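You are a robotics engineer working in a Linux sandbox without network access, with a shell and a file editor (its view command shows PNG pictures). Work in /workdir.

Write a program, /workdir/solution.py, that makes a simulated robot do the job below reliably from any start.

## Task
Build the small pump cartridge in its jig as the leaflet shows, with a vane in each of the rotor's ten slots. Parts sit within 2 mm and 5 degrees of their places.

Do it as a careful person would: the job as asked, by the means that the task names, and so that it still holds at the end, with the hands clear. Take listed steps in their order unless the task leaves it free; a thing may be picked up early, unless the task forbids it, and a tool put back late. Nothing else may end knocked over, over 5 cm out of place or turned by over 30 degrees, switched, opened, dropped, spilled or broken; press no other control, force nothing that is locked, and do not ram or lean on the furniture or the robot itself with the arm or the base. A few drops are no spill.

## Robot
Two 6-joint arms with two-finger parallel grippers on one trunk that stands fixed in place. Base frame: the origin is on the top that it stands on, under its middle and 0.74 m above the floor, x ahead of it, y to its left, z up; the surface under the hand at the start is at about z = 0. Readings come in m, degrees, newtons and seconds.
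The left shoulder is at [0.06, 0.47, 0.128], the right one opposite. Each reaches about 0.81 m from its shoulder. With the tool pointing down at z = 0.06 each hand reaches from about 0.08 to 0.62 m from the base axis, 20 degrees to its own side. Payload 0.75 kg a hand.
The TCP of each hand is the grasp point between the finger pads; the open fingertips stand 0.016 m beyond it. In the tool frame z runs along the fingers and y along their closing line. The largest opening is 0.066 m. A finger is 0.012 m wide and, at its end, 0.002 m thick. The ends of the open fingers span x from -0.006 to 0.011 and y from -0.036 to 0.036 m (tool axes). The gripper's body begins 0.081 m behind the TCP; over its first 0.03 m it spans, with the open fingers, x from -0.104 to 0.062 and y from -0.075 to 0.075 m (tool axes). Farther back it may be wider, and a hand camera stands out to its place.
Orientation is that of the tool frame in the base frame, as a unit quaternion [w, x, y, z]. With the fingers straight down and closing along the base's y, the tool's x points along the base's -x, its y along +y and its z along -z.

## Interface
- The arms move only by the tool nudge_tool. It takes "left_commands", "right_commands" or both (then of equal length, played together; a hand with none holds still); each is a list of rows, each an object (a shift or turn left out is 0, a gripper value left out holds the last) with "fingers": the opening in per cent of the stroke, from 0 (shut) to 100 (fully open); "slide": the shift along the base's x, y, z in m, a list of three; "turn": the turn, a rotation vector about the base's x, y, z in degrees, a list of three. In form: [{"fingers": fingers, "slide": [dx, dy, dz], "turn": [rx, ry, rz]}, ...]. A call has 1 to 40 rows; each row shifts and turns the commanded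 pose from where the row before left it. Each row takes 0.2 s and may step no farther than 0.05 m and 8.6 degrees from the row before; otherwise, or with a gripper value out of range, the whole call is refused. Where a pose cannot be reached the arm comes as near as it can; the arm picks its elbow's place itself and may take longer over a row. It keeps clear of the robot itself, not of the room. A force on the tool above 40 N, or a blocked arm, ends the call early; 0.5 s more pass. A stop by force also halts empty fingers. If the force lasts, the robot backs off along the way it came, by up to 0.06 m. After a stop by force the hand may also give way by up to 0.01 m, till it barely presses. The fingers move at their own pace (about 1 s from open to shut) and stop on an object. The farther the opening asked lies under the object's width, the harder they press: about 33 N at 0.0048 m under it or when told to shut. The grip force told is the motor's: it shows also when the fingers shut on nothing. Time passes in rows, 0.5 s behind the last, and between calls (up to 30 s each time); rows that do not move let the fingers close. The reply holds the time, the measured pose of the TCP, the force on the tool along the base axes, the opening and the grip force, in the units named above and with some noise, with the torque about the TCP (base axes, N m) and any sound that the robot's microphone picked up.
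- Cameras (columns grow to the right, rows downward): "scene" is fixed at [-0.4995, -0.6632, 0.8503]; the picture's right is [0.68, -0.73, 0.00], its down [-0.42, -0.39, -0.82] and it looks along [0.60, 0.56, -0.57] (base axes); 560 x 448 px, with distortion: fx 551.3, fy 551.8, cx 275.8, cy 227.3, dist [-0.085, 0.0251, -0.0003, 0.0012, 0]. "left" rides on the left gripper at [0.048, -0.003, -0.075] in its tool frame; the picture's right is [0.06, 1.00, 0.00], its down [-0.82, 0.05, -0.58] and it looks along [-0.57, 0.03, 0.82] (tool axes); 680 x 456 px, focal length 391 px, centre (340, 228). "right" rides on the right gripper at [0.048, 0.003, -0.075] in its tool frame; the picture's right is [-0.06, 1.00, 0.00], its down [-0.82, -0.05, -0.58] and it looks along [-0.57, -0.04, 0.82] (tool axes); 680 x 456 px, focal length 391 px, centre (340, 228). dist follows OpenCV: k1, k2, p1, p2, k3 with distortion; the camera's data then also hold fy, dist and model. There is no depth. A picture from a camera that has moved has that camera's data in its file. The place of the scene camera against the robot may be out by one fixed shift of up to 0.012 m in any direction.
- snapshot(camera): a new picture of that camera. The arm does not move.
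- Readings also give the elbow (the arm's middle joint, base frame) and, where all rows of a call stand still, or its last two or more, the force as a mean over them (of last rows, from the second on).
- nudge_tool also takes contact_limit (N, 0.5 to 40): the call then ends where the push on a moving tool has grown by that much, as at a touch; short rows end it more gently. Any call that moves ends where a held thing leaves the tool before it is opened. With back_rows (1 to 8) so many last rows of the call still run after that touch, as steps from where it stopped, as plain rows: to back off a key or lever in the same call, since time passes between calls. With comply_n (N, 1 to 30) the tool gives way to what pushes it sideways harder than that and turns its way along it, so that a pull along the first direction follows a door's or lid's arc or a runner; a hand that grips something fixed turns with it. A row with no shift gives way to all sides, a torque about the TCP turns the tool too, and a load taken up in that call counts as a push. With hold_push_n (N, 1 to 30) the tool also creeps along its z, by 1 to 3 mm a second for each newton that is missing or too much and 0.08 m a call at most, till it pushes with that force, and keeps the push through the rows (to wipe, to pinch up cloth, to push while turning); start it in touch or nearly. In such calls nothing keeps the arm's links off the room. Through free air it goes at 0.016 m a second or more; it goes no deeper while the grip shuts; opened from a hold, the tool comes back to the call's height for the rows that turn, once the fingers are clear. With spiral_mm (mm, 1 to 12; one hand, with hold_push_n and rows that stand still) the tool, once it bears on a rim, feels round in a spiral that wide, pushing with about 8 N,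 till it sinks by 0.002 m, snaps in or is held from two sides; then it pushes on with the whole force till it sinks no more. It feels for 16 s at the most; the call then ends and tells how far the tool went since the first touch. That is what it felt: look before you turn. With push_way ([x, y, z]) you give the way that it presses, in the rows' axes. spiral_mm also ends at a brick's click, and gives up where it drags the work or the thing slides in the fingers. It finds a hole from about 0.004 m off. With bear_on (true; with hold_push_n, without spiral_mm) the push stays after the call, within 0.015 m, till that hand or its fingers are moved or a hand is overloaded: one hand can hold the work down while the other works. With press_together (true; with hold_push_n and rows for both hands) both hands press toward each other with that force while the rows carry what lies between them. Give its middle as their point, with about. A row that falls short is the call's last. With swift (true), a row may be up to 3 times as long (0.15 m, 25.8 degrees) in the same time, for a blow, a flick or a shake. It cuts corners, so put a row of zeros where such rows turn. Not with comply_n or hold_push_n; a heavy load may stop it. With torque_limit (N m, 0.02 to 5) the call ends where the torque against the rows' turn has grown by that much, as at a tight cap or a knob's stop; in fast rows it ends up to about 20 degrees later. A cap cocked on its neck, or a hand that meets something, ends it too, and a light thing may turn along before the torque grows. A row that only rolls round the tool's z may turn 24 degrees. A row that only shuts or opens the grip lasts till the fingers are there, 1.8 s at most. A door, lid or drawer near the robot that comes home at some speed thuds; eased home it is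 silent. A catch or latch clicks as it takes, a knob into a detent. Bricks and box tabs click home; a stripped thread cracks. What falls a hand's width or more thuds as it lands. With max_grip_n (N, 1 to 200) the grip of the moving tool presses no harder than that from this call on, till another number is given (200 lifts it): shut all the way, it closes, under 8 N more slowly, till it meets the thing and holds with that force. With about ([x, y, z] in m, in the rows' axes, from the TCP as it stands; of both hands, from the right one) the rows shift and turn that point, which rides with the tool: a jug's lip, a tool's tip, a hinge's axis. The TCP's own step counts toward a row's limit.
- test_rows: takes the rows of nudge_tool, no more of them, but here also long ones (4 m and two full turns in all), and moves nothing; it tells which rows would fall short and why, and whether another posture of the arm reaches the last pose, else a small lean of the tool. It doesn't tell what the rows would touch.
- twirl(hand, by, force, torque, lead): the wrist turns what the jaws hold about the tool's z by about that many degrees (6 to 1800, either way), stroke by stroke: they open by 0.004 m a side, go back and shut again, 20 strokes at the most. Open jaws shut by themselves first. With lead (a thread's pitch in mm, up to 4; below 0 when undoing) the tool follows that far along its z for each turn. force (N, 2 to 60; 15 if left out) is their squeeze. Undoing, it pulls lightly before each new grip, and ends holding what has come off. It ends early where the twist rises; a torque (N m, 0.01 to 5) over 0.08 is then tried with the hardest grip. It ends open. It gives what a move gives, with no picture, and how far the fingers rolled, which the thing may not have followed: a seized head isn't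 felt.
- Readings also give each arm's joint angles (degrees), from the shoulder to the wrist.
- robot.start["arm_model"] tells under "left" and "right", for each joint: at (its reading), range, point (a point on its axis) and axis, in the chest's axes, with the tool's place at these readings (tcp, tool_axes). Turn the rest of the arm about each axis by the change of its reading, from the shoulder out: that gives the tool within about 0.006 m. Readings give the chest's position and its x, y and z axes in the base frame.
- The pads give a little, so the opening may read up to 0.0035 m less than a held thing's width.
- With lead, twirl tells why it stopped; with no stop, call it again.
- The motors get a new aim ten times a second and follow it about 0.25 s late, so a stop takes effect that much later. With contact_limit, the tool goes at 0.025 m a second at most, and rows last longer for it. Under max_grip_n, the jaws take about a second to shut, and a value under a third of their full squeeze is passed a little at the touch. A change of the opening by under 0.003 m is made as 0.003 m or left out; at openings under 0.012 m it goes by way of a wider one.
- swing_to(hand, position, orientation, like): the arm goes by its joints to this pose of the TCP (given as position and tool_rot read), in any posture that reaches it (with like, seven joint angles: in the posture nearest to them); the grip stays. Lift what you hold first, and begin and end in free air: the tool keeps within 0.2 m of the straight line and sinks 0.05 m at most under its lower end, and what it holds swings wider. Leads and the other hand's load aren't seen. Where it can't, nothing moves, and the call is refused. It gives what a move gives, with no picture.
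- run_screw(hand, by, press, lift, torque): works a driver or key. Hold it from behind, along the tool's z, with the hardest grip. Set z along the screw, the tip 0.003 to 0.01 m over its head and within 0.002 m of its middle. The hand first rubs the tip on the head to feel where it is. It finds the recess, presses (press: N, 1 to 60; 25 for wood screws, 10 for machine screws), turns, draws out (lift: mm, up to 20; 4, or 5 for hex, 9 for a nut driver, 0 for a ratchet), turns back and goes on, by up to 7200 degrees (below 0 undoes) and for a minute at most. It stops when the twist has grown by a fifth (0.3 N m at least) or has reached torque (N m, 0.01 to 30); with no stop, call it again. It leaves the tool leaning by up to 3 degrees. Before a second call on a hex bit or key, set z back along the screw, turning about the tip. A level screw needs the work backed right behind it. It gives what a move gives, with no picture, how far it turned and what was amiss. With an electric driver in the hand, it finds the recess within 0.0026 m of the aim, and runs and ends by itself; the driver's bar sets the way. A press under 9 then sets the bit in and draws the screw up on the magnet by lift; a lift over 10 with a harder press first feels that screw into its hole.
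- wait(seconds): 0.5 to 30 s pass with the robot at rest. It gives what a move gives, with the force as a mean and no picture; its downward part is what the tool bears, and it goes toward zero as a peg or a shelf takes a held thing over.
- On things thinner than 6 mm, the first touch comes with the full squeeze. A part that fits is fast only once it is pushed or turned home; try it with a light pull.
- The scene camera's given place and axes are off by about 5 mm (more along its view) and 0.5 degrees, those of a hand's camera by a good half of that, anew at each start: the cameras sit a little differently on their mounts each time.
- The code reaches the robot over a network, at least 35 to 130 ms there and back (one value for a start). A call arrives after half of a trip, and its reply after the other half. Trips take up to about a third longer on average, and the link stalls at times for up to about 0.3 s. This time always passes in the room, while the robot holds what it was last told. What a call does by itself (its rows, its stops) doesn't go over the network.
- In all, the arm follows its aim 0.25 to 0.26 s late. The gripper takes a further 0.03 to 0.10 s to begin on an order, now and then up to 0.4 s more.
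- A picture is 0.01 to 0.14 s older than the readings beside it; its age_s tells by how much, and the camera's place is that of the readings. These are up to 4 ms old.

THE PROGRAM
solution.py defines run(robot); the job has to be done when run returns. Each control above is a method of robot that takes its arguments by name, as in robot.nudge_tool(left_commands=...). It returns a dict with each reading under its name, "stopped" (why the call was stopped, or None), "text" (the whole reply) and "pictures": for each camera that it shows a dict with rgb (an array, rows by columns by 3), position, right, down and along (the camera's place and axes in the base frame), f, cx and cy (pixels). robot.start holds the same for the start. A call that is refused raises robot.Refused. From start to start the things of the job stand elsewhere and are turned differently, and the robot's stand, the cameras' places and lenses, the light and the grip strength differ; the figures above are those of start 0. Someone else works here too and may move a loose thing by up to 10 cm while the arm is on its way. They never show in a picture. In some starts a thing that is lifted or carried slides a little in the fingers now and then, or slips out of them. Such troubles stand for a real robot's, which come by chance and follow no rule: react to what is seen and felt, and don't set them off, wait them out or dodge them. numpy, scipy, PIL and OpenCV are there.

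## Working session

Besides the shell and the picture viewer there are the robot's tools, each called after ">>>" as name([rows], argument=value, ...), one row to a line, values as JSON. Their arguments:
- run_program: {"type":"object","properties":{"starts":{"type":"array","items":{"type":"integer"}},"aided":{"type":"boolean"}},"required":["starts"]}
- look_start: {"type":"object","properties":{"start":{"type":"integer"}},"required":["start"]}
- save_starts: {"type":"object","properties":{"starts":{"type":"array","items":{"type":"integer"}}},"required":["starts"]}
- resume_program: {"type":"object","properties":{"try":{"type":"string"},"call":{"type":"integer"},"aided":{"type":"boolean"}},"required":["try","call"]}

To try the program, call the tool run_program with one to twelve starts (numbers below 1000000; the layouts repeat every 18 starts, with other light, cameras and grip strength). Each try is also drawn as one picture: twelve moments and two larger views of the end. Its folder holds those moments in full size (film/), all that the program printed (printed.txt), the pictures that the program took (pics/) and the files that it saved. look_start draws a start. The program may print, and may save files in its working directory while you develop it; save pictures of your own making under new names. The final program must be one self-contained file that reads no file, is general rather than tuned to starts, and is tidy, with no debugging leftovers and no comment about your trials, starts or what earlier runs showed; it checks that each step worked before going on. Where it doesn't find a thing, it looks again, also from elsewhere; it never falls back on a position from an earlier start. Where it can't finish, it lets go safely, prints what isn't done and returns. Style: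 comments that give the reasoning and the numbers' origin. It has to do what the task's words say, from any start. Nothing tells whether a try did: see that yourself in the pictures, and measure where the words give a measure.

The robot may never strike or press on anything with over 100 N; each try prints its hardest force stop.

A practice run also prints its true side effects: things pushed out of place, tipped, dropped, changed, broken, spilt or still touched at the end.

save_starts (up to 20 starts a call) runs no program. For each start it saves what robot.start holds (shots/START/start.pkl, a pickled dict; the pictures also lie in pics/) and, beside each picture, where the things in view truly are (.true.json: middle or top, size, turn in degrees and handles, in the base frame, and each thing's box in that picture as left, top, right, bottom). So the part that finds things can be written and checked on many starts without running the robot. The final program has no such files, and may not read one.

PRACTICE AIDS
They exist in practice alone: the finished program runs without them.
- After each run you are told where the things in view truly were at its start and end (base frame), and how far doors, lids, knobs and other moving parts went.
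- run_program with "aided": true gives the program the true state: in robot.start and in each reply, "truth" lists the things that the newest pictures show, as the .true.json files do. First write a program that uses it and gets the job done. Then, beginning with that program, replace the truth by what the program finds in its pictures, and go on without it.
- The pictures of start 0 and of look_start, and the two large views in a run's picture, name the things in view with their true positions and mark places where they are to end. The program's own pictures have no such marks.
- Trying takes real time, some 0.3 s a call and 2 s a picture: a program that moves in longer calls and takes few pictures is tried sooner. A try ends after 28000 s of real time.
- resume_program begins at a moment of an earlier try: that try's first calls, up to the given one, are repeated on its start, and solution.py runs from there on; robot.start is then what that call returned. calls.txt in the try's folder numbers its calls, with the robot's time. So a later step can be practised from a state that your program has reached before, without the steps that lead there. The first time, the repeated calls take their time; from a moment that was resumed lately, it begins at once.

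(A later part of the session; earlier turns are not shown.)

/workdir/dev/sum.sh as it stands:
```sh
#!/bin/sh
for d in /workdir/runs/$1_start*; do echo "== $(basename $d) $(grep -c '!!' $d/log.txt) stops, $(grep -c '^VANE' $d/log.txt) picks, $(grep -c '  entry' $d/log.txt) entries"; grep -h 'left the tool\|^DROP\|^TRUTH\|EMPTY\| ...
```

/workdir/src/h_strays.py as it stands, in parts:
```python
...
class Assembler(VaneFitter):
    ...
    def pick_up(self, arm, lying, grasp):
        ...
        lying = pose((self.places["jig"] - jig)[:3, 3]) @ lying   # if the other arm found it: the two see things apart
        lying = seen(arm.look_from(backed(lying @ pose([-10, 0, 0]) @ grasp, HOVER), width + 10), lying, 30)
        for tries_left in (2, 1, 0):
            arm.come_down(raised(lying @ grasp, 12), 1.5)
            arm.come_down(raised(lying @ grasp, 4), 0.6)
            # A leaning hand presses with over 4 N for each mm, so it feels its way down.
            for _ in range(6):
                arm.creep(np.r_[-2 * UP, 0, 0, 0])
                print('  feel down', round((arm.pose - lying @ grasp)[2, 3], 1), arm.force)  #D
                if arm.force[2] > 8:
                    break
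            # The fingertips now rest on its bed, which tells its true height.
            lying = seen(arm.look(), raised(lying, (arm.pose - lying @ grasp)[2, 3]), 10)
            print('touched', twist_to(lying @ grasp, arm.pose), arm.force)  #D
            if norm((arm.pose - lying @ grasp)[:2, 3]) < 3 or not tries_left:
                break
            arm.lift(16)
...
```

```bash
cd /workdir && sh dev/sum.sh 057 | grep -v 'STATION\|TRIM\|SQUARE\|STRAY\|EMPTY\|slipped out' | sed -E 's/([0-9]\.[0-9])[0-9]{4,}/\1/g; s/^ 1 //; s/\.0([],)])/\1/g; s/ t0\)/)/g' | cut -c1-125 | awk '/^==/{n=0} {n++} n<=48' 
```

```text
== 057_start1 16 stops, 11 picks, 14 entries
 !! t76.9 left stopped in row 8 (left hand): the held thing left the tool; the commanded pose is now the measured one {} (466
DROP vane (208.8 29.4 152.2) jig (263.1 55.0 0.2)
TRUTH [([183, 26, 1], 143, 90, 3)]
FOUND (0, '(175.9 29.1 0.2 y53.6)') views 54 56 cpu 1
DROP vane (200.2 50.2 153.6) jig (263.2 54.9 0.1)
TRUTH [([183, 26, 1], 143, 90, 3), ([205, 9, 1], 1, 90, 3)]
FOUND (0, '(176.0 29.2 0.1 y53.6)') views 72 74 cpu 1
FOUND (0, '(197.8 12.5 0.4 y91.9)') views 89 91 cpu 1
RESCUE left True (197.8 12.5 0.4 y-88.1) 833.2 9 90 31.4
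CLEAR right (300.0 -120.0 0.4 y-90.0) 13.1 25.1 34
The vanes: stopped in row 6 (right hand): the force on the tool passed its limit at 40 N (the readings are from after the sto
FOUND (0, '(197.7 12.6 0.3 y92.3)') views 96 98 cpu 1
RESCUE left True (197.7 12.6 0.3 y-87.7) 829.3 9 90 31.0
CLEAR right (300.0 -120.0 0.4 y-90.0) 12.5 25.4 34
The vanes: stopped in row 2 (right hand): the force on the tool passed its limit at 41 N (the readings are from after the sto
FOUND (0, '(197.7 13.1 0.4 y92.3)') views 103 105 cpu 1
RESCUE left True (197.7 13.1 0.4 y-87.7) 832.9 9 90 30.2
CLEAR right (300.0 -120.0 0.4 y-90.0) 13.2 25.2 34
The vanes: stopped in row 6 (right hand): the force on the tool passed its limit at 40 N (the readings are from after the sto
FOUND (0, '(197.9 12.5 0.3 y92.2)') views 110 112 cpu 1
RESCUE left True (197.9 12.5 0.3 y-87.8) 832.5 9 90 31.2
CLEAR right (300.0 -120.0 0.4 y-90.0) 12.6 25.4 34
The vanes: stopped in row 6 (right hand): the force on the tool passed its limit at 40 N (the readings are from after the sto
FOUND (0, '(197.5 12.7 0.4 y92.2)') views 116 118 cpu 1
RESCUE left True (197.5 12.7 0.4 y-87.8) 828.7 9 90 31.5
CLEAR right (300.0 -120.0 0.4 y-90.0) 13.0 24.3 34
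The vanes: stopped in row 3 (right hand): the force on the tool passed its limit at 44 N (the readings are from after the sto
FOUND (0, '(197.9 12.6 0.3 y92.0)') views 123 125 cpu 1
RESCUE left True (197.9 12.6 0.3 y-88.0) 836.1 9 90 30.5
CLEAR right (300.0 -120.0 0.4 y-90.0) 13.2 25.1 34
The vanes: stopped in row 3 (right hand): the force on the tool passed its limit at 40 N (the readings are from after the sto
FOUND (0, '(176.4 29.4 0.4 y53.7)') views 130 132 cpu 1
RESCUE left True (176.4 29.4 0.4 y-126.3) 839.4 9 90 30.6
CLEAR left (180.0 200.0 0.4 y-0.0) 12.9 15.4 10
TRUTH [([178, 193, 1], -91, 90, 3), ([205, 9, 1], 1, 90, 3)]
FOUND (0, '(179.8 195.0 1.5 y-0.1)') views 135 137 cpu 1
RESCUE left True (179.8 195.0 1.5 y179.9) 1.9 9 90 32.3
TRUTH [([140, 44, 42], 177, 180, 34), ([205, 9, 1], 1, 90, 3)]
TRUTH [([151, 40, 21], 176, 180, 34), ([205, 9, 1], 1, 90, 3)]
TRUTH [([281, 26, 49], 116, 180, 34), ([205, 9, 1], 1, 90, 3)]
FOUND (0, '(208.9 12.2 1.4 y91.9)') views 155 161 cpu 35
RESCUE left True (208.9 12.2 1.4 y-88.1) 799.2 9 90 28.2
CLEAR left (220.0 240.0 1.4 y-90.0) 10.9 24.4 34
The vanes: stopped in row 6 (left hand): the force on the tool passed its limit at 42 N (the readings are from after the stop
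TRUTH [([279, 24, 49], 110, 180, 34), ([205, 9, 1], 1, 90, 3)]
FOUND (0, '(209.2 12.1 1.4 y92.8)') views 166 168 cpu 2
RESCUE left True (209.2 12.1 1.4 y-87.2) 836.3 9 90 20.9
== 057_start12 2 stops, 12 picks, 16 entries
DROP vane (215.1 -104.6 150.1) jig (266.9 149.7 -0.3)
TRUTH [([126, -93, 1], 179, 90, 3)]
FOUND (0, '(123.4 -93.2 -0.3 y87.6)') views 58 60 cpu 1
DROP vane (210.7 -112.5 157.6) jig (267.1 149.7 -0.3)
TRUTH [([126, -93, 1], 179, 90, 3), ([299, -189, 1], -114, 90, 3)]
FOUND (0, '(123.2 -93.1 -0.3 y88.4)') views 74 76 cpu 1
FOUND (0, '(122.1 -91.1 -0.7 y88.2)') views 92 94 cpu 1
RESCUE right True (122.1 -91.1 -0.7 y88.2) inf 7 -90 11.3
CLEAR right (140.0 -200.0 -0.7 y135.0) 6.3 2.4 34
 !! t982.8 right stopped in row 4 (right hand): the held thing left the tool; the commanded pose is now the measured one {} (
TRUTH [([125, -90, 1], 178, 90, 3), ([299, -189, 1], -114, 90, 3)]
FOUND (0, '(121.7 -87.6 -0.7 y87.6)') views 99 101 cpu 1
RESCUE right True (121.7 -87.6 -0.7 y87.6) inf 7 -90 9.8
CLEAR right (140.0 -200.0 -0.7 y135.0) 8.2 4.2 34
TRUTH [([145, -198, 1], -133, 90, 3), ([299, -189, 1], -114, 90, 3)]
FOUND (0, '(143.0 -197.4 -0.7 y137.7)') views 104 106 cpu 1
RESCUE right True (143.0 -197.4 -0.7 y137.7) 5.9 7 -90 10.9
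TRUTH [([256, -101, 41], -32, 180, 34), ([299, -189, 1], -114, 90, 3)]
TRUTH [([258, -100, 21], -32, 180, 34), ([299, -189, 1], -114, 90, 3)]
TRUTH [([283, 126, 49], -64, 180, 34), ([299, -189, 1], -114, 90, 3)]
FOUND (0, '(296.5 -188.6 -0.8 y155.6)') views 124 126 cpu 1
RESCUE left True (296.5 -188.6 -0.8 y155.6) inf 2 90 11.4
CLEAR right (180.0 0.0 -0.8 y45.0) 29.9 1.5 34
TRUTH [([283, 126, 49], -64, 180, 34), ([182, 1, 1], -52, 90, 3)]
FOUND (0, '(180.1 -0.2 -0.8 y38.5)') views 129 131 cpu 1
RESCUE left True (180.1 -0.2 -0.8 y-141.5) 6.8 2 90 11.4
TRUTH [([283, 126, 49], -64, 180, 34), ([233, -79, 42], 149, 1, 34)]
TRUTH [([283, 126, 49], -64, 180, 34), ([226, -79, 35], 148, 5, 34)]
TRUTH [([287, 129, 49], -55, 180, 34)]
The pump cartridge is built.
DONE time 1629.3 131.2
== 057_start13 27 stops, 10 picks, 11 entries
DROP vane (244.5 -231.9 150.4) jig (270.3 48.3 -1.3)
TRUTH [([185, -243, 1], 108, 90, 3)]
FOUND (0, '(184.3 -244.2 -1.2 y21.0)') views 43 45 cpu 1
DROP vane (271.3 13.1 155.4) jig (270.0 47.1 -1.6)
TRUTH [([185, -243, 1], 108, 90, 3), ([273, -33, 1], -15, 90, 3)]
FOUND (0, '(273.1 -34.6 -1.6 y76.0)') views 55 57 cpu 2
FOUND (0, '(272.4 -34.0 -0.8 y76.6)') views 93 95 cpu 1
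RESCUE right True (272.4 -34.0 -0.8 y76.6) 108.8 2 90 9.0
CLEAR right (180.0 -320.0 -0.8 y-90.0) 13.1 2.2 10
The vanes: stopped in row 4 (right hand): the force on the tool passed its limit at 45 N (the readings are from after the sto
TRUTH [([185, -243, 1], 108, 90, 3), ([186, -314, 1], -1, 90, 3)]
FOUND (0, '(183.5 -243.9 -0.8 y18.5)') views 101 103 cpu 1
RESCUE right True (183.5 -243.9 -0.8 y-161.5) 108.7 7 -90 7.9
CLEAR right (180.0 -320.0 -0.8 y-90.0) 7.4 1.0 34
The vanes: stopped in row 5 (right hand): the force on the tool passed its limit at 40 N (the readings are from after the sto
TRUTH [([187, -309, 4], 180, 90, 3), ([190, -306, 1], -2, 90, 3)]
FOUND (0, '(187.1 -309.6 -0.8 y92.1)') views 109 111 cpu 1
RESCUE right True (187.1 -309.6 -0.8 y92.1) 7.2 2 -90 5.0
The vanes: the right arm does not get there.
FOUND (0, '(187.0 -309.7 -0.8 y92.6)') views 114 116 cpu 1
RESCUE right True (187.0 -309.7 -0.8 y92.6) 7.2 2 -90 5.1
The vanes: the right arm does not get there.
FOUND (0, '(187.0 -309.8 -0.8 y92.5)') views 119 121 cpu 1
RESCUE right True (187.0 -309.8 -0.8 y92.5) 7.2 2 -90 5.1
The vanes: the right arm does not get there.
FOUND (0, '(187.4 -309.8 -0.8 y92.2)') views 124 126 cpu 1
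RESCUE right True (187.4 -309.8 -0.8 y92.2) 7.2 2 -90 5.0
The vanes: the right arm does not get there.
FOUND (0, '(187.1 -309.9 -0.8 y92.2)') views 129 131 cpu 1
RESCUE right True (187.1 -309.9 -0.8 y92.2) 7.2 2 -90 5.1
The vanes: the right arm does not get there.
FOUND (0, '(187.2 -309.9 -0.8 y92.1)') views 134 136 cpu 1
RESCUE right True (187.2 -309.9 -0.8 y92.1) 7.2 2 -90 5.1
The vanes: the right arm does not get there.
Not done: the vanes, the cover, setting the plate square, as 2 of the slots could not be filled.
DONE time 1497.4 88.9
== 057_start15 7 stops, 10 picks, 10 entries
DROP vane (282.3 13.4 134.2) jig (278.1 43.3 1.1)
TRUTH [([281, 41, 67], 142, 90, 3)]
FOUND None views 67 73 cpu 18
DROP vane (388.3 -148.5 159.2) jig (276.8 45.0 1.4)
TRUTH [([433, -205, 1], 54, 90, 3)]
TRUTH [([281, 41, 67], 142, 90, 3)]
TRUTH [([433, -205, 1], 54, 90, 3)]
FOUND (0, '(434.5 -214.4 1.4 y142.8)') views 84 86 cpu 1
RESCUE right True (434.5 -214.4 1.4 y142.8) 122.6 1 90 16.3
CLEAR right (340.0 -320.0 1.4 y-45.0) 9.3 35.4 10
TRUTH [([341, -310, 1], 46, 90, 3)]
FOUND (0, '(341.6 -317.8 1.4 y135.1)') views 89 91 cpu 1
RESCUE right True (341.6 -317.8 1.4 y-44.9) 5.9 1 90 14.3
TRUTH [([349, -158, 44], -160, 1, 34)]
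The vanes: stopped in row 4 (right hand): the force on the tool passed its limit at 40 N (the readings are from after the sto
TRUTH [([281, 41, 67], 142, 90, 3), ([339, -145, 17], -145, 90, 3)]
FOUND (0, '(342.3 -152.0 15.5 y122.2)') views 98 100 cpu 1
RESCUE right True (342.3 -152.0 15.5 y-57.8) 105.7 1 90 10.9
CLEAR right (220.0 -120.0 1.4 y135.0) 7.3 0.7 10
TRUTH [([218, -111, 1], -133, 90, 3)]
FOUND (0, '(221.8 -115.6 1.4 y135.1)') views 103 105 cpu 1
RESCUE right True (221.8 -115.6 1.4 y135.1) 16.0 1 90 16.8
TRUTH [([350, -159, 46], -160, 179, 35)]
The vanes: stopped in row 6 (right hand): the force on the tool passed its limit at 40 N (the readings are from after the sto
TRUTH [([282, 41, 67], 144, 90, 3), ([316, -172, 5], -160, 90, 10)]
FOUND (0, '(288.4 34.0 67.4 y52.2)') views 112 116 cpu 2
RESCUE right True (288.4 34.0 67.4 y52.2) 327.6 0 90 17.4
CLEAR left (140.0 160.0 1.4 y135.0) 14.0 3.3 34
 !! t1321.2 left stopped in row 19 (left hand): the held thing left the tool; the commanded pose is now the measured one {'he
TRUTH [([118, 147, 1], -174, 90, 3), ([316, -172, 5], -160, 90, 10)]
FOUND (0, '(118.1 144.6 1.7 y94.5)') views 121 123 cpu 1
RESCUE right True (118.1 144.6 1.7 y94.5) inf 0 90 21.6
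CLEAR left (180.0 -80.0 1.7 y135.0) 16.5 1.2 34
 !! t1377.4 left stopped in row 4 (left hand): the held thing left the tool; the commanded pose is now the measured one {} (1
TRUTH [([92, 143, 1], -171, 90, 3), ([316, -172, 5], -160, 90, 10)]
FOUND (0, '(93.6 141.2 1.7 y97.1)') views 128 130 cpu 1
RESCUE right True (93.6 141.2 1.7 y97.1) inf 0 90 21.6
CLEAR left (180.0 -80.0 1.7 y135.0) 17.0 6.1 34
 !! t1429.4 left stopped in row 3 (left hand): the held thing left the tool; the commanded pose is now the measured one {} (9
TRUTH [([82, 131, 1], -176, 90, 3), ([316, -172, 5], -160, 90, 10)]
FOUND (0, '(83.6 129.5 1.7 y92.8)') views 135 137 cpu 1
RESCUE right True (83.6 129.5 1.7 y92.8) inf 0 90 21.7
CLEAR left (180.0 -80.0 1.7 y135.0) 16.8 10.7 34
 !! t1488.2 left stopped in row 18 (left hand): the held thing left the tool; the commanded pose is now the measured one {'he
TRUTH [([32, -175, 1], 89, 90, 3), ([316, -172, 5], -160, 90, 10)]
FOUND None views 142 145 cpu 18
FOUND None views 151 162 cpu 103
== 057_start2 1 stops, 12 picks, 18 entries
DROP vane (304.7 65.1 157.7) jig (277.6 150.4 1.3)
TRUTH [([251, 27, 1], -101, 90, 3)]
FOUND (0, '(259.2 27.1 1.3 y168.6)') views 49 51 cpu 1
DROP vane (309.9 -15.0 155.8) jig (277.3 150.7 1.3)
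TRUTH [([251, 27, 1], -101, 90, 3), ([213, -39, 5], -84, 90, 10)]
FOUND (0, '(257.5 26.2 1.3 y169.1)') views 67 71 cpu 2
TRUTH [([251, 27, 1], -101, 90, 3), ([213, -39, 5], -84, 90, 10), ([287, 18, 43], -1, 0, 34)]
TRUTH [([251, 27, 1], -101, 90, 3), ([213, -39, 5], -84, 90, 10), ([288, -10, 45], -1, 1, 34)]
FOUND (0, '(257.8 25.8 2.2 y169.3)') views 103 105 cpu 1
RESCUE right True (257.8 25.8 2.2 y169.3) 145.5 7 -90 10.9
CLEAR left (180.0 40.0 2.2 y-45.0) 20.2 0.8 10
TRUTH [([173, 37, 1], 46, 90, 3), ([213, -39, 5], -84, 90, 10)]
FOUND (0, '(180.3 37.3 2.2 y135.2)') views 108 110 cpu 1
RESCUE right True (180.3 37.3 2.2 y135.2) 6.9 7 -90 10.9
TRUTH [([221, 7, 1], 45, 90, 3), ([213, -39, 5], -84, 90, 10)]
The vanes: it is no longer where it was.
FOUND (0, '(218.5 5.4 5.5 y135.2)') views 116 118 cpu 1
RESCUE right True (218.5 5.4 5.5 y135.2) 106.6 7 -90 7.6
CLEAR right (220.0 -200.0 5.6 y-90.0) 9.0 2.1 10
TRUTH [([222, -197, 1], 0, 90, 3), ([213, -39, 5], -84, 90, 10)]
FOUND (0, '(221.5 -198.2 5.5 y89.9)') views 121 123 cpu 1
RESCUE right True (221.5 -198.2 5.5 y-90.1) 5.7 2 -90 10.1
TRUTH [([289, -12, 42], -1, 1, 34), ([213, -39, 5], -84, 90, 10)]
TRUTH [([291, -14, 38], -1, 1, 34), ([213, -39, 5], -84, 90, 10)]
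FOUND (1, '(212.0 -38.5 5.5 y4.9)') views 141 149 cpu 29
RESCUE right False (212.0 -38.5 5.5 y-175.1) 107.4 7 -90 11.2
DRAG right (212.0 -38.5 5.5 y4.9) [ 0. 22.  0.] 9.0 0
TRUTH [([213, -36, 1], -87, 90, 3)]
FOUND (0, '(211.4 -37.3 5.7 y2.3)') views 150 153 cpu 2
RESCUE right True (211.4 -37.3 5.7 y-177.7) 108.5 7 -90 7.5
CLEAR right (260.0 -160.0 5.7 y-90.0) 6.0 2.2 10
TRUTH [([263, -156, 1], -180, 90, 3)]
FOUND (0, '(262.4 -157.2 5.7 y90.3)') views 156 158 cpu 1
RESCUE right True (262.4 -157.2 5.7 y90.3) 5.9 7 -90 9.9
TRUTH [([338, -6, 37], -2, 2, 34)]
The pump cartridge is built.
DONE time 1976.2 189.9
== 057_start3 1 stops, 11 picks, 13 entries
DROP vane (210.3 36.2 158.1) jig (225.6 152.1 -0.2)
TRUTH [([189, 16, 1], 31, 90, 3)]
FOUND (0, '(194.2 17.3 -0.2 y120.0)') views 52 54 cpu 1
DROP vane (228.8 177.3 145.7) jig (224.3 151.8 0.9)
TRUTH [([234, 266, 5], -106, 90, 10), ([189, 16, 1], 31, 90, 3)]
FOUND None views 64 65 cpu 14
FOUND (0, '(193.9 16.6 -0.9 y120.1)') views 88 91 cpu 1
RESCUE right True (193.9 16.6 -0.9 y120.1) 107.0 7 -90 11.0
CLEAR left (260.0 0.0 -0.9 y135.0) 9.0 0.4 34
TRUTH [([234, 266, 5], -106, 90, 10), ([255, -3, 1], 45, 90, 3)]
FOUND (0, '(261.5 -0.8 -0.9 y134.9)') views 94 96 cpu 1
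RESCUE right True (261.5 -0.8 -0.9 y134.9) 6.8 7 -90 11.0
TRUTH [([234, 266, 5], -106, 90, 10), ([163, 10, 42], -158, 179, 34)]
TRUTH [([234, 266, 5], -106, 90, 10), ([157, 14, 21], -158, 180, 34)]
TRUTH [([234, 266, 5], -106, 90, 10), ([206, 171, 49], -57, 180, 34)]
FOUND (2, '(200.8 -52.5 14.8 y21.8)') views 116 123 cpu 18
RESCUE right False (200.8 -52.5 14.8 y-158.2) 27.0 7 -90 10.9
DRAG left (200.8 -52.5 14.8 y21.8) [ 0. 22.  0.] 33.5 -4
FOUND None views 124 125 cpu 20
The vanes: it is not where it was put.
FOUND None views 129 130 cpu 21
FOUND None views 136 148 cpu 128
Not done: the vanes, the cover, setting the plate square, as 1 of the slots could not be filled.
DONE time 1677.0 295.8
== 057_start7 17 stops, 10 picks, 25 entries
DROP vane (266.7 121.0 149.4) jig (271.5 152.7 3)
TRUTH [([248, 44, 1], 19, 90, 3)]
FOUND None views 42 46 cpu 28
DROP vane (155.8 109.9 153.3) jig (272.0 152.5 3)
TRUTH [([147, 82, 17], 49, 90, 3), ([248, 44, 1], 19, 90, 3)]
FOUND (0, '(133.9 79.8 18.6 y137.8)') views 78 81 cpu 2
TRUTH [([147, 82, 17], 49, 90, 3), ([169, 63, 44], -25, 0, 34), ([248, 44, 1], 19, 90, 3)]
TRUTH [([147, 82, 17], 49, 90, 3), ([171, 60, 42], -25, 1, 34), ([248, 44, 1], 19, 90, 3)]
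FOUND (0, '(234.8 42.0 0.5 y108.1)') views 109 111 cpu 1
RESCUE left True (234.8 42.0 0.5 y-71.9) 562.8 0 90 52.9
CLEAR left (260.0 280.0 0.5 y180.0) 9.7 3.6 10
TRUTH [([148, 81, 17], 48, 90, 3), ([278, 277, 1], -89, 90, 3)]
FOUND (0, '(265.3 274.3 0.5 y0.3)') views 114 116 cpu 1
RESCUE left True (265.3 274.3 0.5 y-179.7) 6.0 0 90 45.1
TRUTH [([148, 81, 17], 48, 90, 3), ([112, -1, 45], 156, 180, 34)]
TRUTH [([149, 82, 17], 48, 90, 3), ([98, -4, 38], 155, 174, 34)]
TRUTH [([149, 83, 17], 48, 90, 3), ([98, -2, 39], 155, 164, 33)]
TRUTH [([149, 83, 17], 48, 90, 3), ([100, 3, 41], 155, 156, 32)]
TRUTH [([149, 83, 17], 48, 90, 3), ([102, 2, 39], 155, 149, 30)]
TRUTH [([150, 84, 17], 48, 90, 3), ([103, 5, 17], 153, 90, 3)]
FOUND (0, '(94.1 2.4 18.2 y62.8)') views 134 144 cpu 39
RESCUE left True (94.1 2.4 18.2 y-117.2) 108.6 0 90 60.5
CLEAR left (140.0 280.0 0.5 y180.0) 12.2 inf 10
The vanes: the left arm does not get there.
FOUND (0, '(90.2 2.8 14.6 y63.0)') views 148 150 cpu 1
RESCUE left True (90.2 2.8 14.6 y-117.0) 109.2 0 90 40.9
CLEAR left (140.0 280.0 0.5 y180.0) 11.7 inf 10
The vanes: the left arm does not get there.
FOUND (0, '(136.8 82.3 14.5 y137.4)') views 154 156 cpu 1
RESCUE left True (136.8 82.3 14.5 y137.4) 106.9 0 90 36.0
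CLEAR left (300.0 320.0 0.5 y-90.0) 12.9 4.3 34
 !! t1651.2 left stopped in row 4 (left hand): the held thing left the tool; the commanded pose is now the measured one {} (1
TRUTH [([143, 84, 17], 52, 90, 3), ([101, 6, 17], 155, 90, 3)]
FOUND (0, '(130.8 83.3 14.5 y141.2)') views 162 164 cpu 1
RESCUE left True (130.8 83.3 14.5 y141.2) 105.2 2 90 19.8
CLEAR left (140.0 280.0 0.5 y180.0) 9.3 2.8 34
 !! t1708.9 left stopped in row 18 (left hand): the held thing left the tool; the commanded pose is now the measured one {'he
TRUTH [([155, 279, 1], 93, 90, 3), ([100, 6, 17], 156, 90, 3)]
FOUND (0, '(142.8 277.0 0.5 y2.3)') views 170 172 cpu 1
RESCUE left True (142.8 277.0 0.5 y-177.7) 5.7 2 90 17.8
TRUTH [([119, 55, 41], -23, 1, 34), ([100, 6, 17], 156, 90, 3)]
TRUTH [([121, 54, 39], -23, 7, 34), ([100, 6, 17], 156, 90, 3)]
TRUTH [([120, 57, 40], -23, 17, 33), ([100, 8, 17], 155, 90, 3)]
TRUTH [([123, 63, 40], -23, 26, 31), ([100, 9, 17], 155, 90, 3)]
TRUTH [([124, 65, 43], -23, 46, 25), ([100, 9, 17], 155, 90, 3)]
TRUTH [([124, 64, 17], -24, 90, 3), ([101, 9, 17], 155, 90, 3)]
FOUND (0, '(114.9 60.4 18.4 y65.6)') views 192 202 cpu 40
== 057_start9 3 stops, 11 picks, 18 entries
DROP vane (262.2 -77.9 156) jig (266.0 151.7 1.1)
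TRUTH [([255, -110, 21], 26, 90, 10)]
FOUND (1, '(252.5 -107.3 17.4 y-158.6)') views 54 58 cpu 21
DROP vane (268.3 32.7 162.3) jig (265.9 151.6 1.3)
TRUTH [([256, -109, 21], 21, 90, 10), ([293, -14, 5], -99, 90, 10)]
FOUND (1, '(290.3 -7.5 1.3 y159.6)') views 82 87 cpu 18
FOUND (1, '(288.9 -12.0 0.6 y156.9)') views 101 109 cpu 42
RESCUE right False (288.9 -12.0 0.6 y156.9) 16.9 7 -90 9.0
DRAG left (288.9 -12.0 0.6 y156.9) [  0. -22.   0.] 9.0 0
TRUTH [([256, -109, 21], 16, 90, 10), ([291, -18, 1], 65, 90, 3)]
FOUND (0, '(286.3 -16.0 1.0 y154.7)') views 110 112 cpu 1
RESCUE right True (286.3 -16.0 1.0 y154.7) 34.1 7 -90 9.0
TRUTH [([256, -109, 21], 16, 90, 10), ([271, -85, 38], -160, 1, 34)]
TRUTH [([256, -108, 21], 20, 90, 10), ([219, -40, 45], -160, 1, 34)]
FOUND None views 136 158 cpu 127
Not done: the vanes, the cover, setting the plate square, as 1 of the slots could not be filled.
DONE time 1896.1 334.5
```

```bash
cd /workdir && grep -h 'feel down\|^touched' runs/057_start{15,7,12}/log.txt | sed -E 's/feel down //; s/\[ *[-0-9.]+ +[-0-9.]+ +([-0-9.]+) *\]$/F\1/' | tr '\n' ' ' | sed 's/touched \[[^]]*\] F[-0-9.]*/\n/g' | cut -c1-140; grep -n 'RESCUE left True (265.3' -A 40 runs/057_start7/log.txt | grep -v 'feel down\|TRUTH' | cut -c1-130 | head -34;  grep -n 'RESCUE right True (341.6' -A 18 runs/057_start15/log.txt | grep -v 'feel down' | cut -c1-130 
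```

```text
  1.4 F3.4   -0.2 F4.2   -0.2 F8.9 
   3.7 F3.4   1.6 F3.1   -0.4 F3.3   -0.5 F9.8 
   1.4 F3.7   1.2 F12.5 
   0.4 F2.9   -0.0 F4.3   -0.1 F9.3 
   1.7 F2.3   -0.3 F2.7   -0.4 F9.1 
   1.6 F3.3   -0.0 F7.9   -0.0 F13.6 
   1.9 F2.9   -0.1 F7.2   -0.2 F14.3 
   1.0 F1.4   -0.0 F7.1   -0.0 F13.7 
   0.4 F2.4   -0.9 F9.3 
   0.7 F4.8   0.7 F8.2 
   1.2 F7.4   1.0 F9.1 
   1.1 F6.7   1.2 F9.3 
   0.9 F2.8   0.3 F10.3 
   1.2 F3.   -1.5 F3.1   -2.8 F5.7   -3.0 F12.9 
   1.6 F3.7   0.3 F6.9   0.2 F11.5 
   1.4 F6.1   1.3 F12.3 
   2.3 F3.   1.7 F8.6 
   2.4 F9.9 
   1.3 F3.7   0.3 F5.5   0.2 F14.5 
   1.7 F8.3 
   -0.1 F5.   -0.1 F8.5 
 
889:RESCUE left True (265.3 274.3 0.5 y-179.7 t0.0) 6.007902150381922 0 90 45.14656104494206
890- v117 find vane (265.3 273.8 0.5 y-179.6 t0.0) sc 0.87 n141
893- v118 find vane (266.8 274.1 1.1 y-179.3 t0.1) sc 0.65 n132
894-touched [-1.79 -0.64  0.02 -0.13 -0.16 -0.31] [0.8 1.2 9.4]
896- v119 fit vane (99.8 -1.6 28.8 y65.1 t1.1) sc 0.47 n54
897-held 0 [-0.   -0.12  0.    0.23 -0.   -0.01]
898- v119 find block (129.0 41.3 -0.5 y-25.2 t0.5) sc 0.80 n59
899-  entry [-0.49  0.07  1.53  0.01 -0.17  0.05]
900-  sink 12.2 5.0 (92.1 6.1 45.0) [-0.9  1.   9. ]
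902- v120 fit vane (85.9 -5.0 20.7 y64.9 t0.6) sc 0.27 n54
903-held 0 [-0.01 -0.01  0.   -0.01 -0.01 -0.  ]
904- v120 find block (129.8 41.8 -1.4 y-25.6 t0.2) sc 0.58 n59
905-  entry [ 0.24  0.3   3.17 -0.01  0.13 -0.18]
906-  sink 11.7 5.0 (91.5 5.2 43.8) [ 0.7 -2.   7.4]
908- v121 fit vane (84.7 -4.6 21.2 y64.2 t0.4) sc 0.27 n54
909-held -2.5 [ 0.    0.   -0.   -0.01  0.    0.01]
910- v121 find block (130.0 43.3 -1.2 y-25.9 t0.1) sc 0.57 n60
911-  entry [ 1.23 -0.27  2.91 -0.02 -0.01  0.11]
912-  sink 11.3 5.0 (93.9 10.5 43.6) [0.4 0.4 6.8]
914- v122 fit vane (86.5 -1.2 23.4 y63.9 t0.1) sc 0.38 n54
915-held 2.5 [-0.01  0.    0.   -0.03 -0.01  0.01]
916- v122 find block (130.2 43.1 -1.5 y-26.1 t0.2) sc 0.65 n61
917-  entry [-0.39 -0.43  2.71 -0.07 -0.   -0.16]
918-  sink 10.4 5.0 (91.9 6.2 42.6) [ 0.1 -0.9  6.3]
919-  sink 9.6 3.4 (91.4 5.8 41.9) [-0.6 -0.3  8.5]
921- v123 fit vane (87.7 -2.8 21.6 y64.1 t0.5) sc 0.16 n54
922-held 0 [-0.    0.01  0.   -0.08 -0.01  0.  ]
923- v123 find block (129.6 43.0 -2.0 y-25.6 t0.4) sc 0.65 n55
924-  entry [-0.39 -0.01  4.42 -0.25 -0.07  0.07]
925-  sink 10.2 5.0 (92.5 9.0 41.7) [-0.2 -0.4  7. ]
926-  sink 9.0 3.2 (92.0 8.3 40.5) [-0.8  0.   7.2]
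927-  sink 8.6 2.0 (92.0 7.9 40.2) [-0.1  0.1  8.2]
928- v124 fit vane (85.9 -2.9 20.5 y64.4 t0.5) sc 0.09 n54
929-held -5.5 [-0.    0.02 -0.   -0.07 -0.    0.01]
555:RESCUE right True (341.6 -317.8 1.4 y-44.9 t0.0) 5.900762727709939 1 90 14.358688375023704
556- v92 find vane (339.6 -317.4 1.3 y-45.0 t0.1) sc 0.76 n141
561- v93 find vane (340.5 -317.5 0.8 y-45.0 t0.0) sc 0.70 n122
562-touched [-0.12  0.86 -0.01  0.09 -0.38  0.35] [-2.9  0.6 11.6]
563-TRUTH [([349.0, -158.0, 44.0], -160.0, 1, 34)]
564- v94 fit vane (351.3 -165.1 29.6 y108.5 t0.8) sc 0.49 n50
565-held 0 [-0.01 -0.08  0.    0.43 -0.   -0.  ]
566- v94 find block (358.3 -131.0 0.2 y18.9 t0.7) sc 0.70 n105
567- !! t1083.4 right stopped in row 4 (right hand): the force on the tool passed its limit at 40 N (the readings are from after t
568-The vanes: stopped in row 4 (right hand): the force on the tool passed its limit at 40 N (the readings are from after the stop
569-  sink 20.0 20.0 (346.6 -151.8 59.6) [-1.6 -1.8 -0.1]
570-  sink 18.7 13.0 (347.9 -151.0 58.3) [0.1 0.5 1.5]
571-  sink 18.3 11.7 (348.8 -150.9 57.9) [-0.6 -1.9 11.4]
572-TRUTH [([281.0, 41.0, 67.0], 142.0, 90, 3), ([339.0, -145.0, 17.0], -145.0, 90, 3)]
573- v95 find block (358.6 -130.3 0.7 y18.5 t0.3) sc 0.73 n253
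```

```bash
cd /workdir && ls && wc -l src/*.py && cat dev/build.sh && cat src/h_strays.py
```

```text
dev
old
pics
runs
shots
solution.py
src
start0
   130 src/a_head.py
   219 src/b_shapes.py
   226 src/c_vision.py
   330 src/d_arm.py
   147 src/e_bench.py
   410 src/f_parts.py
   335 src/g_vanes.py
   272 src/h_strays.py
    23 src/i_run.py
  2092 total
#!/bin/sh
# build.sh            -> final program;  build.sh dev [extra.py] -> with the harness
cd /workdir
if [ "$1" = dev ]; then shift; cat src/*.py dev/harness.py "$@" > solution.py; else cat src/*.py | grep -v '#D$' > solution.py; fi
python3 -c "compile(open('solution.py').read(),'s','exec')"


# ---------------------------------------------------------------- a vane that has fallen
# Lying flat, it can only be taken by its edges. Taken near one end with the hand leaning far
# back, it hangs upright once the hand has tipped forward by a right angle; it is then stood in a
# pocket. Where there is no room for leaning, it is first taken from above and laid somewhere clear.
# If it does not lie flat, it is pushed over first.

EDGE_OPENING = VANE_WIDTH + 10
ON_END = pose([BODY / 2, 0, VANE_THICKNESS / 2], rot([0, -90, 0]))   # EDGEWISE's frame in that of LYING
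ROOMY = 40.0                               # up to this cost, the gripper passes everything by 5 mm or more
ON_ITS_BED = [10, 10, 0.1, 0.3, 0.1, 10]   # so small a thing tells its distance badly, so its height is taken as known
ON_A_PROP = [10, 10, 0.5, 3, 3, 10]
SWEEP = 22.0                               # gets a leaning vane off the block's edge


def edge_grasp(lean, along, yaw=0):
    """Has the pads' lowest corner that far along a lying vane, on what it lies on."""
    axes = pointing_down(yaw, lean)
    return pose(polar(along, yaw) - axes @ (FINGERTIP + [5, 0, 0]), axes)


def width_in(grasp):
    return norm(grasp[:2, 1] * [BODY, VANE_WIDTH])


FLAT_GRASP = edge_grasp(-45, -10)
# Beside a wall, where no finger fits between, it is taken by its ends.
PLAIN_GRASPS = [*starmap(edge_grasp, product((0, -20), (-5, -12, 4))),
                *starmap(edge_grasp, product((-10, -20), (-5, -8), [90]))]


def both_ends(lying):
    return lying, lying @ level((0, 0, 0), 180)


def is_solid(points, bodies):
    return np.any([shape.solid(apply(inv(T), points)) for shape, T in bodies], axis=0)


def is_vane(view, shape, sighting, score):
    """The block's corners and pockets also fit a vane's outline, but they are deep blue."""
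    if sighting.score < score or sighting.seen < 50:
        return False
    inside = apply(sighting.pose, (shape.edges[:, :3] + shape.edges[:, :3].mean(0)) / 2)
    colour = np.median(view.colours(view.project(inside)[None])[0], axis=0)
    # Steel has over 0.8 and the block under 0.5; an upright face that mirrors the block lies between.
    return colour.min() > (0.62 if shape is LYING else 0.5) * colour.max()


class Assembler(VaneFitter):
    """Also picks up fallen vanes, and sees to it that every slot ends up filled."""

    def __init__(self, robot):
        super().__init__(robot)
        # Where to look for a fallen vane, the likeliest first.
        self.leads = [np.array([x, y, 0.0]) for x, y in SURVEY["right"] + SURVEY["left"]]

    def bodies(self):
        jig = self.places["jig"]
        return [(self.stack(), jig), (FOOT, jig), (BLOCK, self.places["block"]),
                *((VANE, self.in_pocket(number)) for number in self.stock)]

    def blocked(self, tool, opening):
        """A cost for the gripper's running into the jig or the block, with 2 mm to spare at its tips."""
        tips = list(product((-3, 3, 10), np.outer((-1, 1), (opening / 2, opening / 2 + 4)).flat, (8, 13)))
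        return 20 * is_solid(apply(raised(tool, 1.5), np.vstack([tips, gripper_hull(opening)])), self.bodies()).sum()

    def strays_in(self, views, point, shapes):
        """What looks like a vane in all the views, on the stack, the jig's foot, the block or the
        bench: its shape and pose, the likeliest first."""
        jig, block, others = upright(self.places["jig"]), upright(self.places["block"]), self.bodies()
        bench, found = level((*point[:2], jig[2, 3]), 0), []
        beds = (raised(jig, STACK_TOP), 46), (raised(jig, JIG_TOP), 80), (raised(block, BLOCK_TOP), 80), (bench, 170)
        for view, shape, (bed, radius) in product(views, shapes, beds):
            slack, step, count, cell = (ON_ITS_BED, 6, 4, 1.0) if shape is LYING else (ON_A_PROP, 9, 8, 1.3)
            for _, guess in view.search(shape, bed, radius, np.arange(0, shape.period, step), count, cell):
                if shape is not LYING and guess[0, 3] > LEAFLET + 20:
                    continue   # its drawing is full of such lines
                if (bed is bench or is_solid(apply(guess, -2 * UP), others)) and has_room(shape, guess, others):
                    sightings = [other.find(shape, guess, 5, slack, 8, others, cell=1.0) for other in views]
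                    if all(is_vane(other, shape, sighting, FAIR) for other, sighting in zip(views, sightings)):
                        found.append((min(s.score for s in sightings), shape, upright(sightings[0].pose)))
        return [stray[1:] for stray in sorted(found, key=lambda stray: -stray[0])]

    def confirmed(self, arm, shape, place, witnesses):
        """So small an outline also fits on other things, so it has to show again in a close view from
        elsewhere. A propped one shows well only from its side, and gets two such views. Returns its pose or None."""
        distances, leans, slack = ([160], STEEP, ON_ITS_BED) if shape is LYING else ([170, 170], OBLIQUE, ON_A_PROP)
        for view in self.views_of(arm, apply(place, UP * shape.faces[-1] / 2), distances, leans, witnesses):
            sighting = view.find(shape, place, 8, slack, 16, self.bodies())
            print('STRAY?', [s is shape for s in [LYING] + PROPPED].index(True), P(sighting.pose), sighting.score)  #D
            if is_vane(view, shape, sighting, GOOD):
                return upright(sighting.pose)
        return None

    def find_stray(self, points):
        """The shape and pose of a vane near one of the points, or None. A propped one is little more
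        than a line, so it has to show in both the first views, and away from straight rims."""
        for point in points:
            arm = min(self.arms, key=lambda arm: norm((point - arm.chain.shoulder)[:2]) - 150 * (arm is self.active))
            self.ready(arm)
            views = list(self.views_of(arm, point, (220, 250)))
            rimless = [view.without_rims(("foot", "block"), self.bodies()) for view in views]
            for witnesses, shapes in [([view], [LYING]) for view in views] + [(rimless, PROPPED)]:
                for shape, place in self.strays_in(witnesses, point, shapes)[:2]:
                    place = self.confirmed(arm, shape, place, witnesses)
                    if place is not None:
                        return shape, place
        return None

    def push_over(self, shape, place):
        """Sweeps the shut fingertips over a propped vane, across its faces, to the side where it has
        more room and stays on its bed. Returns where to look for it."""
        def hindrance(way):
            room = [way * share + (x, y, 4) for share in (0.5, 1) for x in range(-20, 21, 5) for y in range(-14, 15, 4)]
            return (is_solid(apply(place, room), self.bodies()).sum()
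                    - 4 * is_solid(apply(place, way - 2 * UP), self.bodies()))
        arm, way = self.active, min(polar(SWEEP, 90), polar(SWEEP, -90), key=hindrance)
        top = max(z for z in np.arange(0, BODY, 0.5) if shape.solid(UP * z))
        print('DRAG', arm.side, P(place), way, top, hindrance(way))  #D
        # Starting a little short, fingertips that miss a narrow top still push it over.
        touch_down(arm, self.poise(arm, apply(place, UP * top - 2 * unit(way)), lambda tool: self.blocked(tool, 0)))
        arm.creep(np.r_[place[:3, :3] @ way, 0, 0, 0], step=2)
        arm.lift(45)
        return apply(place, way)

    def pick_up(self, arm, lying, grasp):
        """Takes a lying vane with the fingertips resting lightly beside it. Returns its pose in the tool frame."""
        def seen(view, near, radius):
            sighting = view.find(LYING, near, radius, ON_ITS_BED, 8, self.bodies(), count=3)
            if sighting.score < FAIR:
                raise Trouble("it is no longer where it was")
            return upright(sighting.pose)
        jig, width = self.places["jig"], width_in(grasp)
        self.ready(arm)
        lying = pose((self.places["jig"] - jig)[:3, 3]) @ lying   # if the other arm found it: the two see things apart
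        lying = seen(arm.look_from(backed(lying @ pose([-10, 0, 0]) @ grasp, HOVER), width + 10), lying, 30)
        for tries_left in (2, 1, 0):
            arm.come_down(raised(lying @ grasp, 12), 1.5)
            arm.come_down(raised(lying @ grasp, 4), 0.6)
            # A leaning hand presses with over 4 N for each mm, so it feels its way down.
            for _ in range(6):
                arm.creep(np.r_[-2 * UP, 0, 0, 0])
                print('  feel down', round((arm.pose - lying @ grasp)[2, 3], 1), arm.force)  #D
                if arm.force[2] > 8:
                    break
            # The fingertips now rest on its bed, which tells its true height.
            lying = seen(arm.look(), raised(lying, (arm.pose - lying @ grasp)[2, 3]), 10)
            print('touched', twist_to(lying @ grasp, arm.pose), arm.force)  #D
            if norm((arm.pose - lying @ grasp)[:2, 3]) < 3 or not tries_left:
                break
            arm.lift(16)
        arm.take_hold(width)
        held = as_gripped(arm, grasp, lying)
        arm.lift(45)
        return held

    def leaning_cost(self, arm, end):
        """How awkward it is to take a lying vane in such a way that it can be stood up. An arm
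        whose wrist comes straight on the way up does not get any higher."""
        goal = end @ FLAT_GRASP
        cost = self.cost(arm, goal)
        angles = arm.chain.solve(raised(goal, 80)) if cost < ROOMY else None
        if angles is None:
            return cost + ROOMY
        return cost + self.blocked(goal, EDGE_OPENING) + 2 * max(0, 30 - angles[4])

    def move_clear(self, lying, stander):
        """Lays a vane where the arm that is to stand it up has room to lean. Returns that place."""
        def awkwardness(arm, end, grasp):
            opening = width_in(grasp) + 10
            return self.cost(arm, end @ grasp, opening, ["jig", "block"]) + self.blocked(end @ grasp, opening)
        arm, lying, grasp = min(product(self.arms, both_ends(lying), PLAIN_GRASPS), key=lambda way: awkwardness(*way))
        # 65 mm keep the vane and the fingertips clear of the jig's foot and the block's corners too.
        clearings = [point + UP * self.places["jig"][2, 3] for point in CLEARINGS if min(self.gaps([point], ())) > 65]
        spots = [(cost + self.cost(arm, end @ grasp) + 0.02 * norm((end - lying)[:3, 3]), end)
                 for spot in starmap(level, product(clearings, range(0, 360, 45)))
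                 for cost in [self.leaning_cost(stander, spot)] if cost < ROOMY / 2 for end in both_ends(spot)]
        cost, spot = min(spots, key=lambda pair: pair[0], default=(np.inf, None))
        if cost > ROOMY:
            raise Trouble("there is no clear place for it within reach")
        print('CLEAR', arm.side, P(spot), cost, awkwardness(arm, lying, grasp), round(width_in(grasp)))  #D
        self.pick_up(arm, lying, grasp)
        self.set_down(arm, at_height(spot, arm.jig[2, 3]) @ grasp, PUSH)
        arm.let_go(40)
        return spot[:3, 3]

    def tipped_cost(self, arm, number, side):
        """How awkward it is to stand a vane that is held by its edges in a pocket. Over one of the
        last pockets, the camera sees little of the block."""
        goal = self.in_pocket(number, side) @ inv(ON_END) @ FLAT_GRASP
        return (self.cost(arm, goal, EDGE_OPENING, ["block"]) + arm.strain(raised(goal, 50))
                + 0.2 * abs(POCKETS[number][1]))

    def rescue(self, shape, place):
        """Brings a fallen vane back into the block, step by step. That is easier once the block is
        empty, so till then it is left wherever it lies lower than the hand has to go."""
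        for _ in range(6):
            self.leads.insert(0, place[:3, 3] * [1, 1, 0])
            if self.stock and (place - self.places["jig"])[2, 3] + shape.faces[-1] < 30:
                return
            arm, number, side = min(product(self.arms, set(ALL_POCKETS) - self.stock, (-90, 90)),
                                    key=lambda way: self.tipped_cost(*way))
            end = min(both_ends(place), key=lambda end: self.leaning_cost(arm, end))
            print('RESCUE', arm.side, shape is LYING, P(end), self.leaning_cost(arm, end), number, side, self.tipped_cost(arm, number, side))  #D
            if shape is LYING and not self.stock and self.leaning_cost(arm, end) < ROOMY:
                self.pocket(arm, EDGEWISE, self.pick_up(arm, end, FLAT_GRASP) @ ON_END, number, side)
                return
            point = self.move_clear(place, arm) if shape is LYING else self.push_over(shape, place)
            self.leads[0] = point * [1, 1, 0]
            stray = self.find_stray(self.leads[:1])
            if stray is None:
                raise Trouble("it is not where it was put")
            shape, place = stray
        raise Trouble("it cannot be got hold of")

    def gather(self, points):
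        """Counts the pockets anew. If a vane is missing, looks for it round the points and sees
        to it. Returns False if it stays missing."""
        self.count_pockets(self.active)
        if len(self.stock) >= len(self.empty):
            return True
        stray = self.find_stray(points)
        if stray is not None:
            self.rescue(*stray)
        return stray is not None

    def fill_slots(self):
        """Fits the vanes that stand in the block."""
        station = self.choose_station()
        for _ in range(2):   # the arms see things a little apart, so the choice is made again with the arm's own view
            arm = station.arm
            self.ready(arm)
            self.count_pockets(arm)
            station = self.choose_station()
            print('STATION', station.arm.side, station[1:])  #D
            if station.arm is arm:
                break
        self.ready(station.arm)
        while self.empty and self.stock:
            if station.costs[list(self.stock)].min() > AWKWARD and self.relay(station):
                return
            move = self.choose_move(station, self.stock)
            if move.number is None:
                raise Trouble("one of them is out of reach")
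            self.fit_vane(station.arm, move)

    def fit_vanes(self):
        """Goes on until all ten slots are seen to be filled."""
        mishap, counts = False, []
        while counts.count(len(self.empty)) < 8:   # so many rounds without headway
            counts.append(len(self.empty))
            with tolerating("The vanes"):
                if mishap:
                    self.gather(self.leads[:1])
                self.count_slots(self.active)
                print('EMPTY', len(self.empty))  #D
                if not self.empty:
                    return
                if not self.stock and not self.gather(self.leads):
                    break
                self.fill_slots()
                mishap = False
                continue
            mishap = True
            self.leads.insert(0, self.active.pose[:3, 3] * [1, 1, 0])
            with tolerating("The vanes"):
                if self.active.holding:
                    sink(self.active, self.active.pose[2, 3] - 20, PUSH)
                self.active.let_go(40)
        raise Trouble(f"{len(self.empty)} of the slots could not be filled")
```

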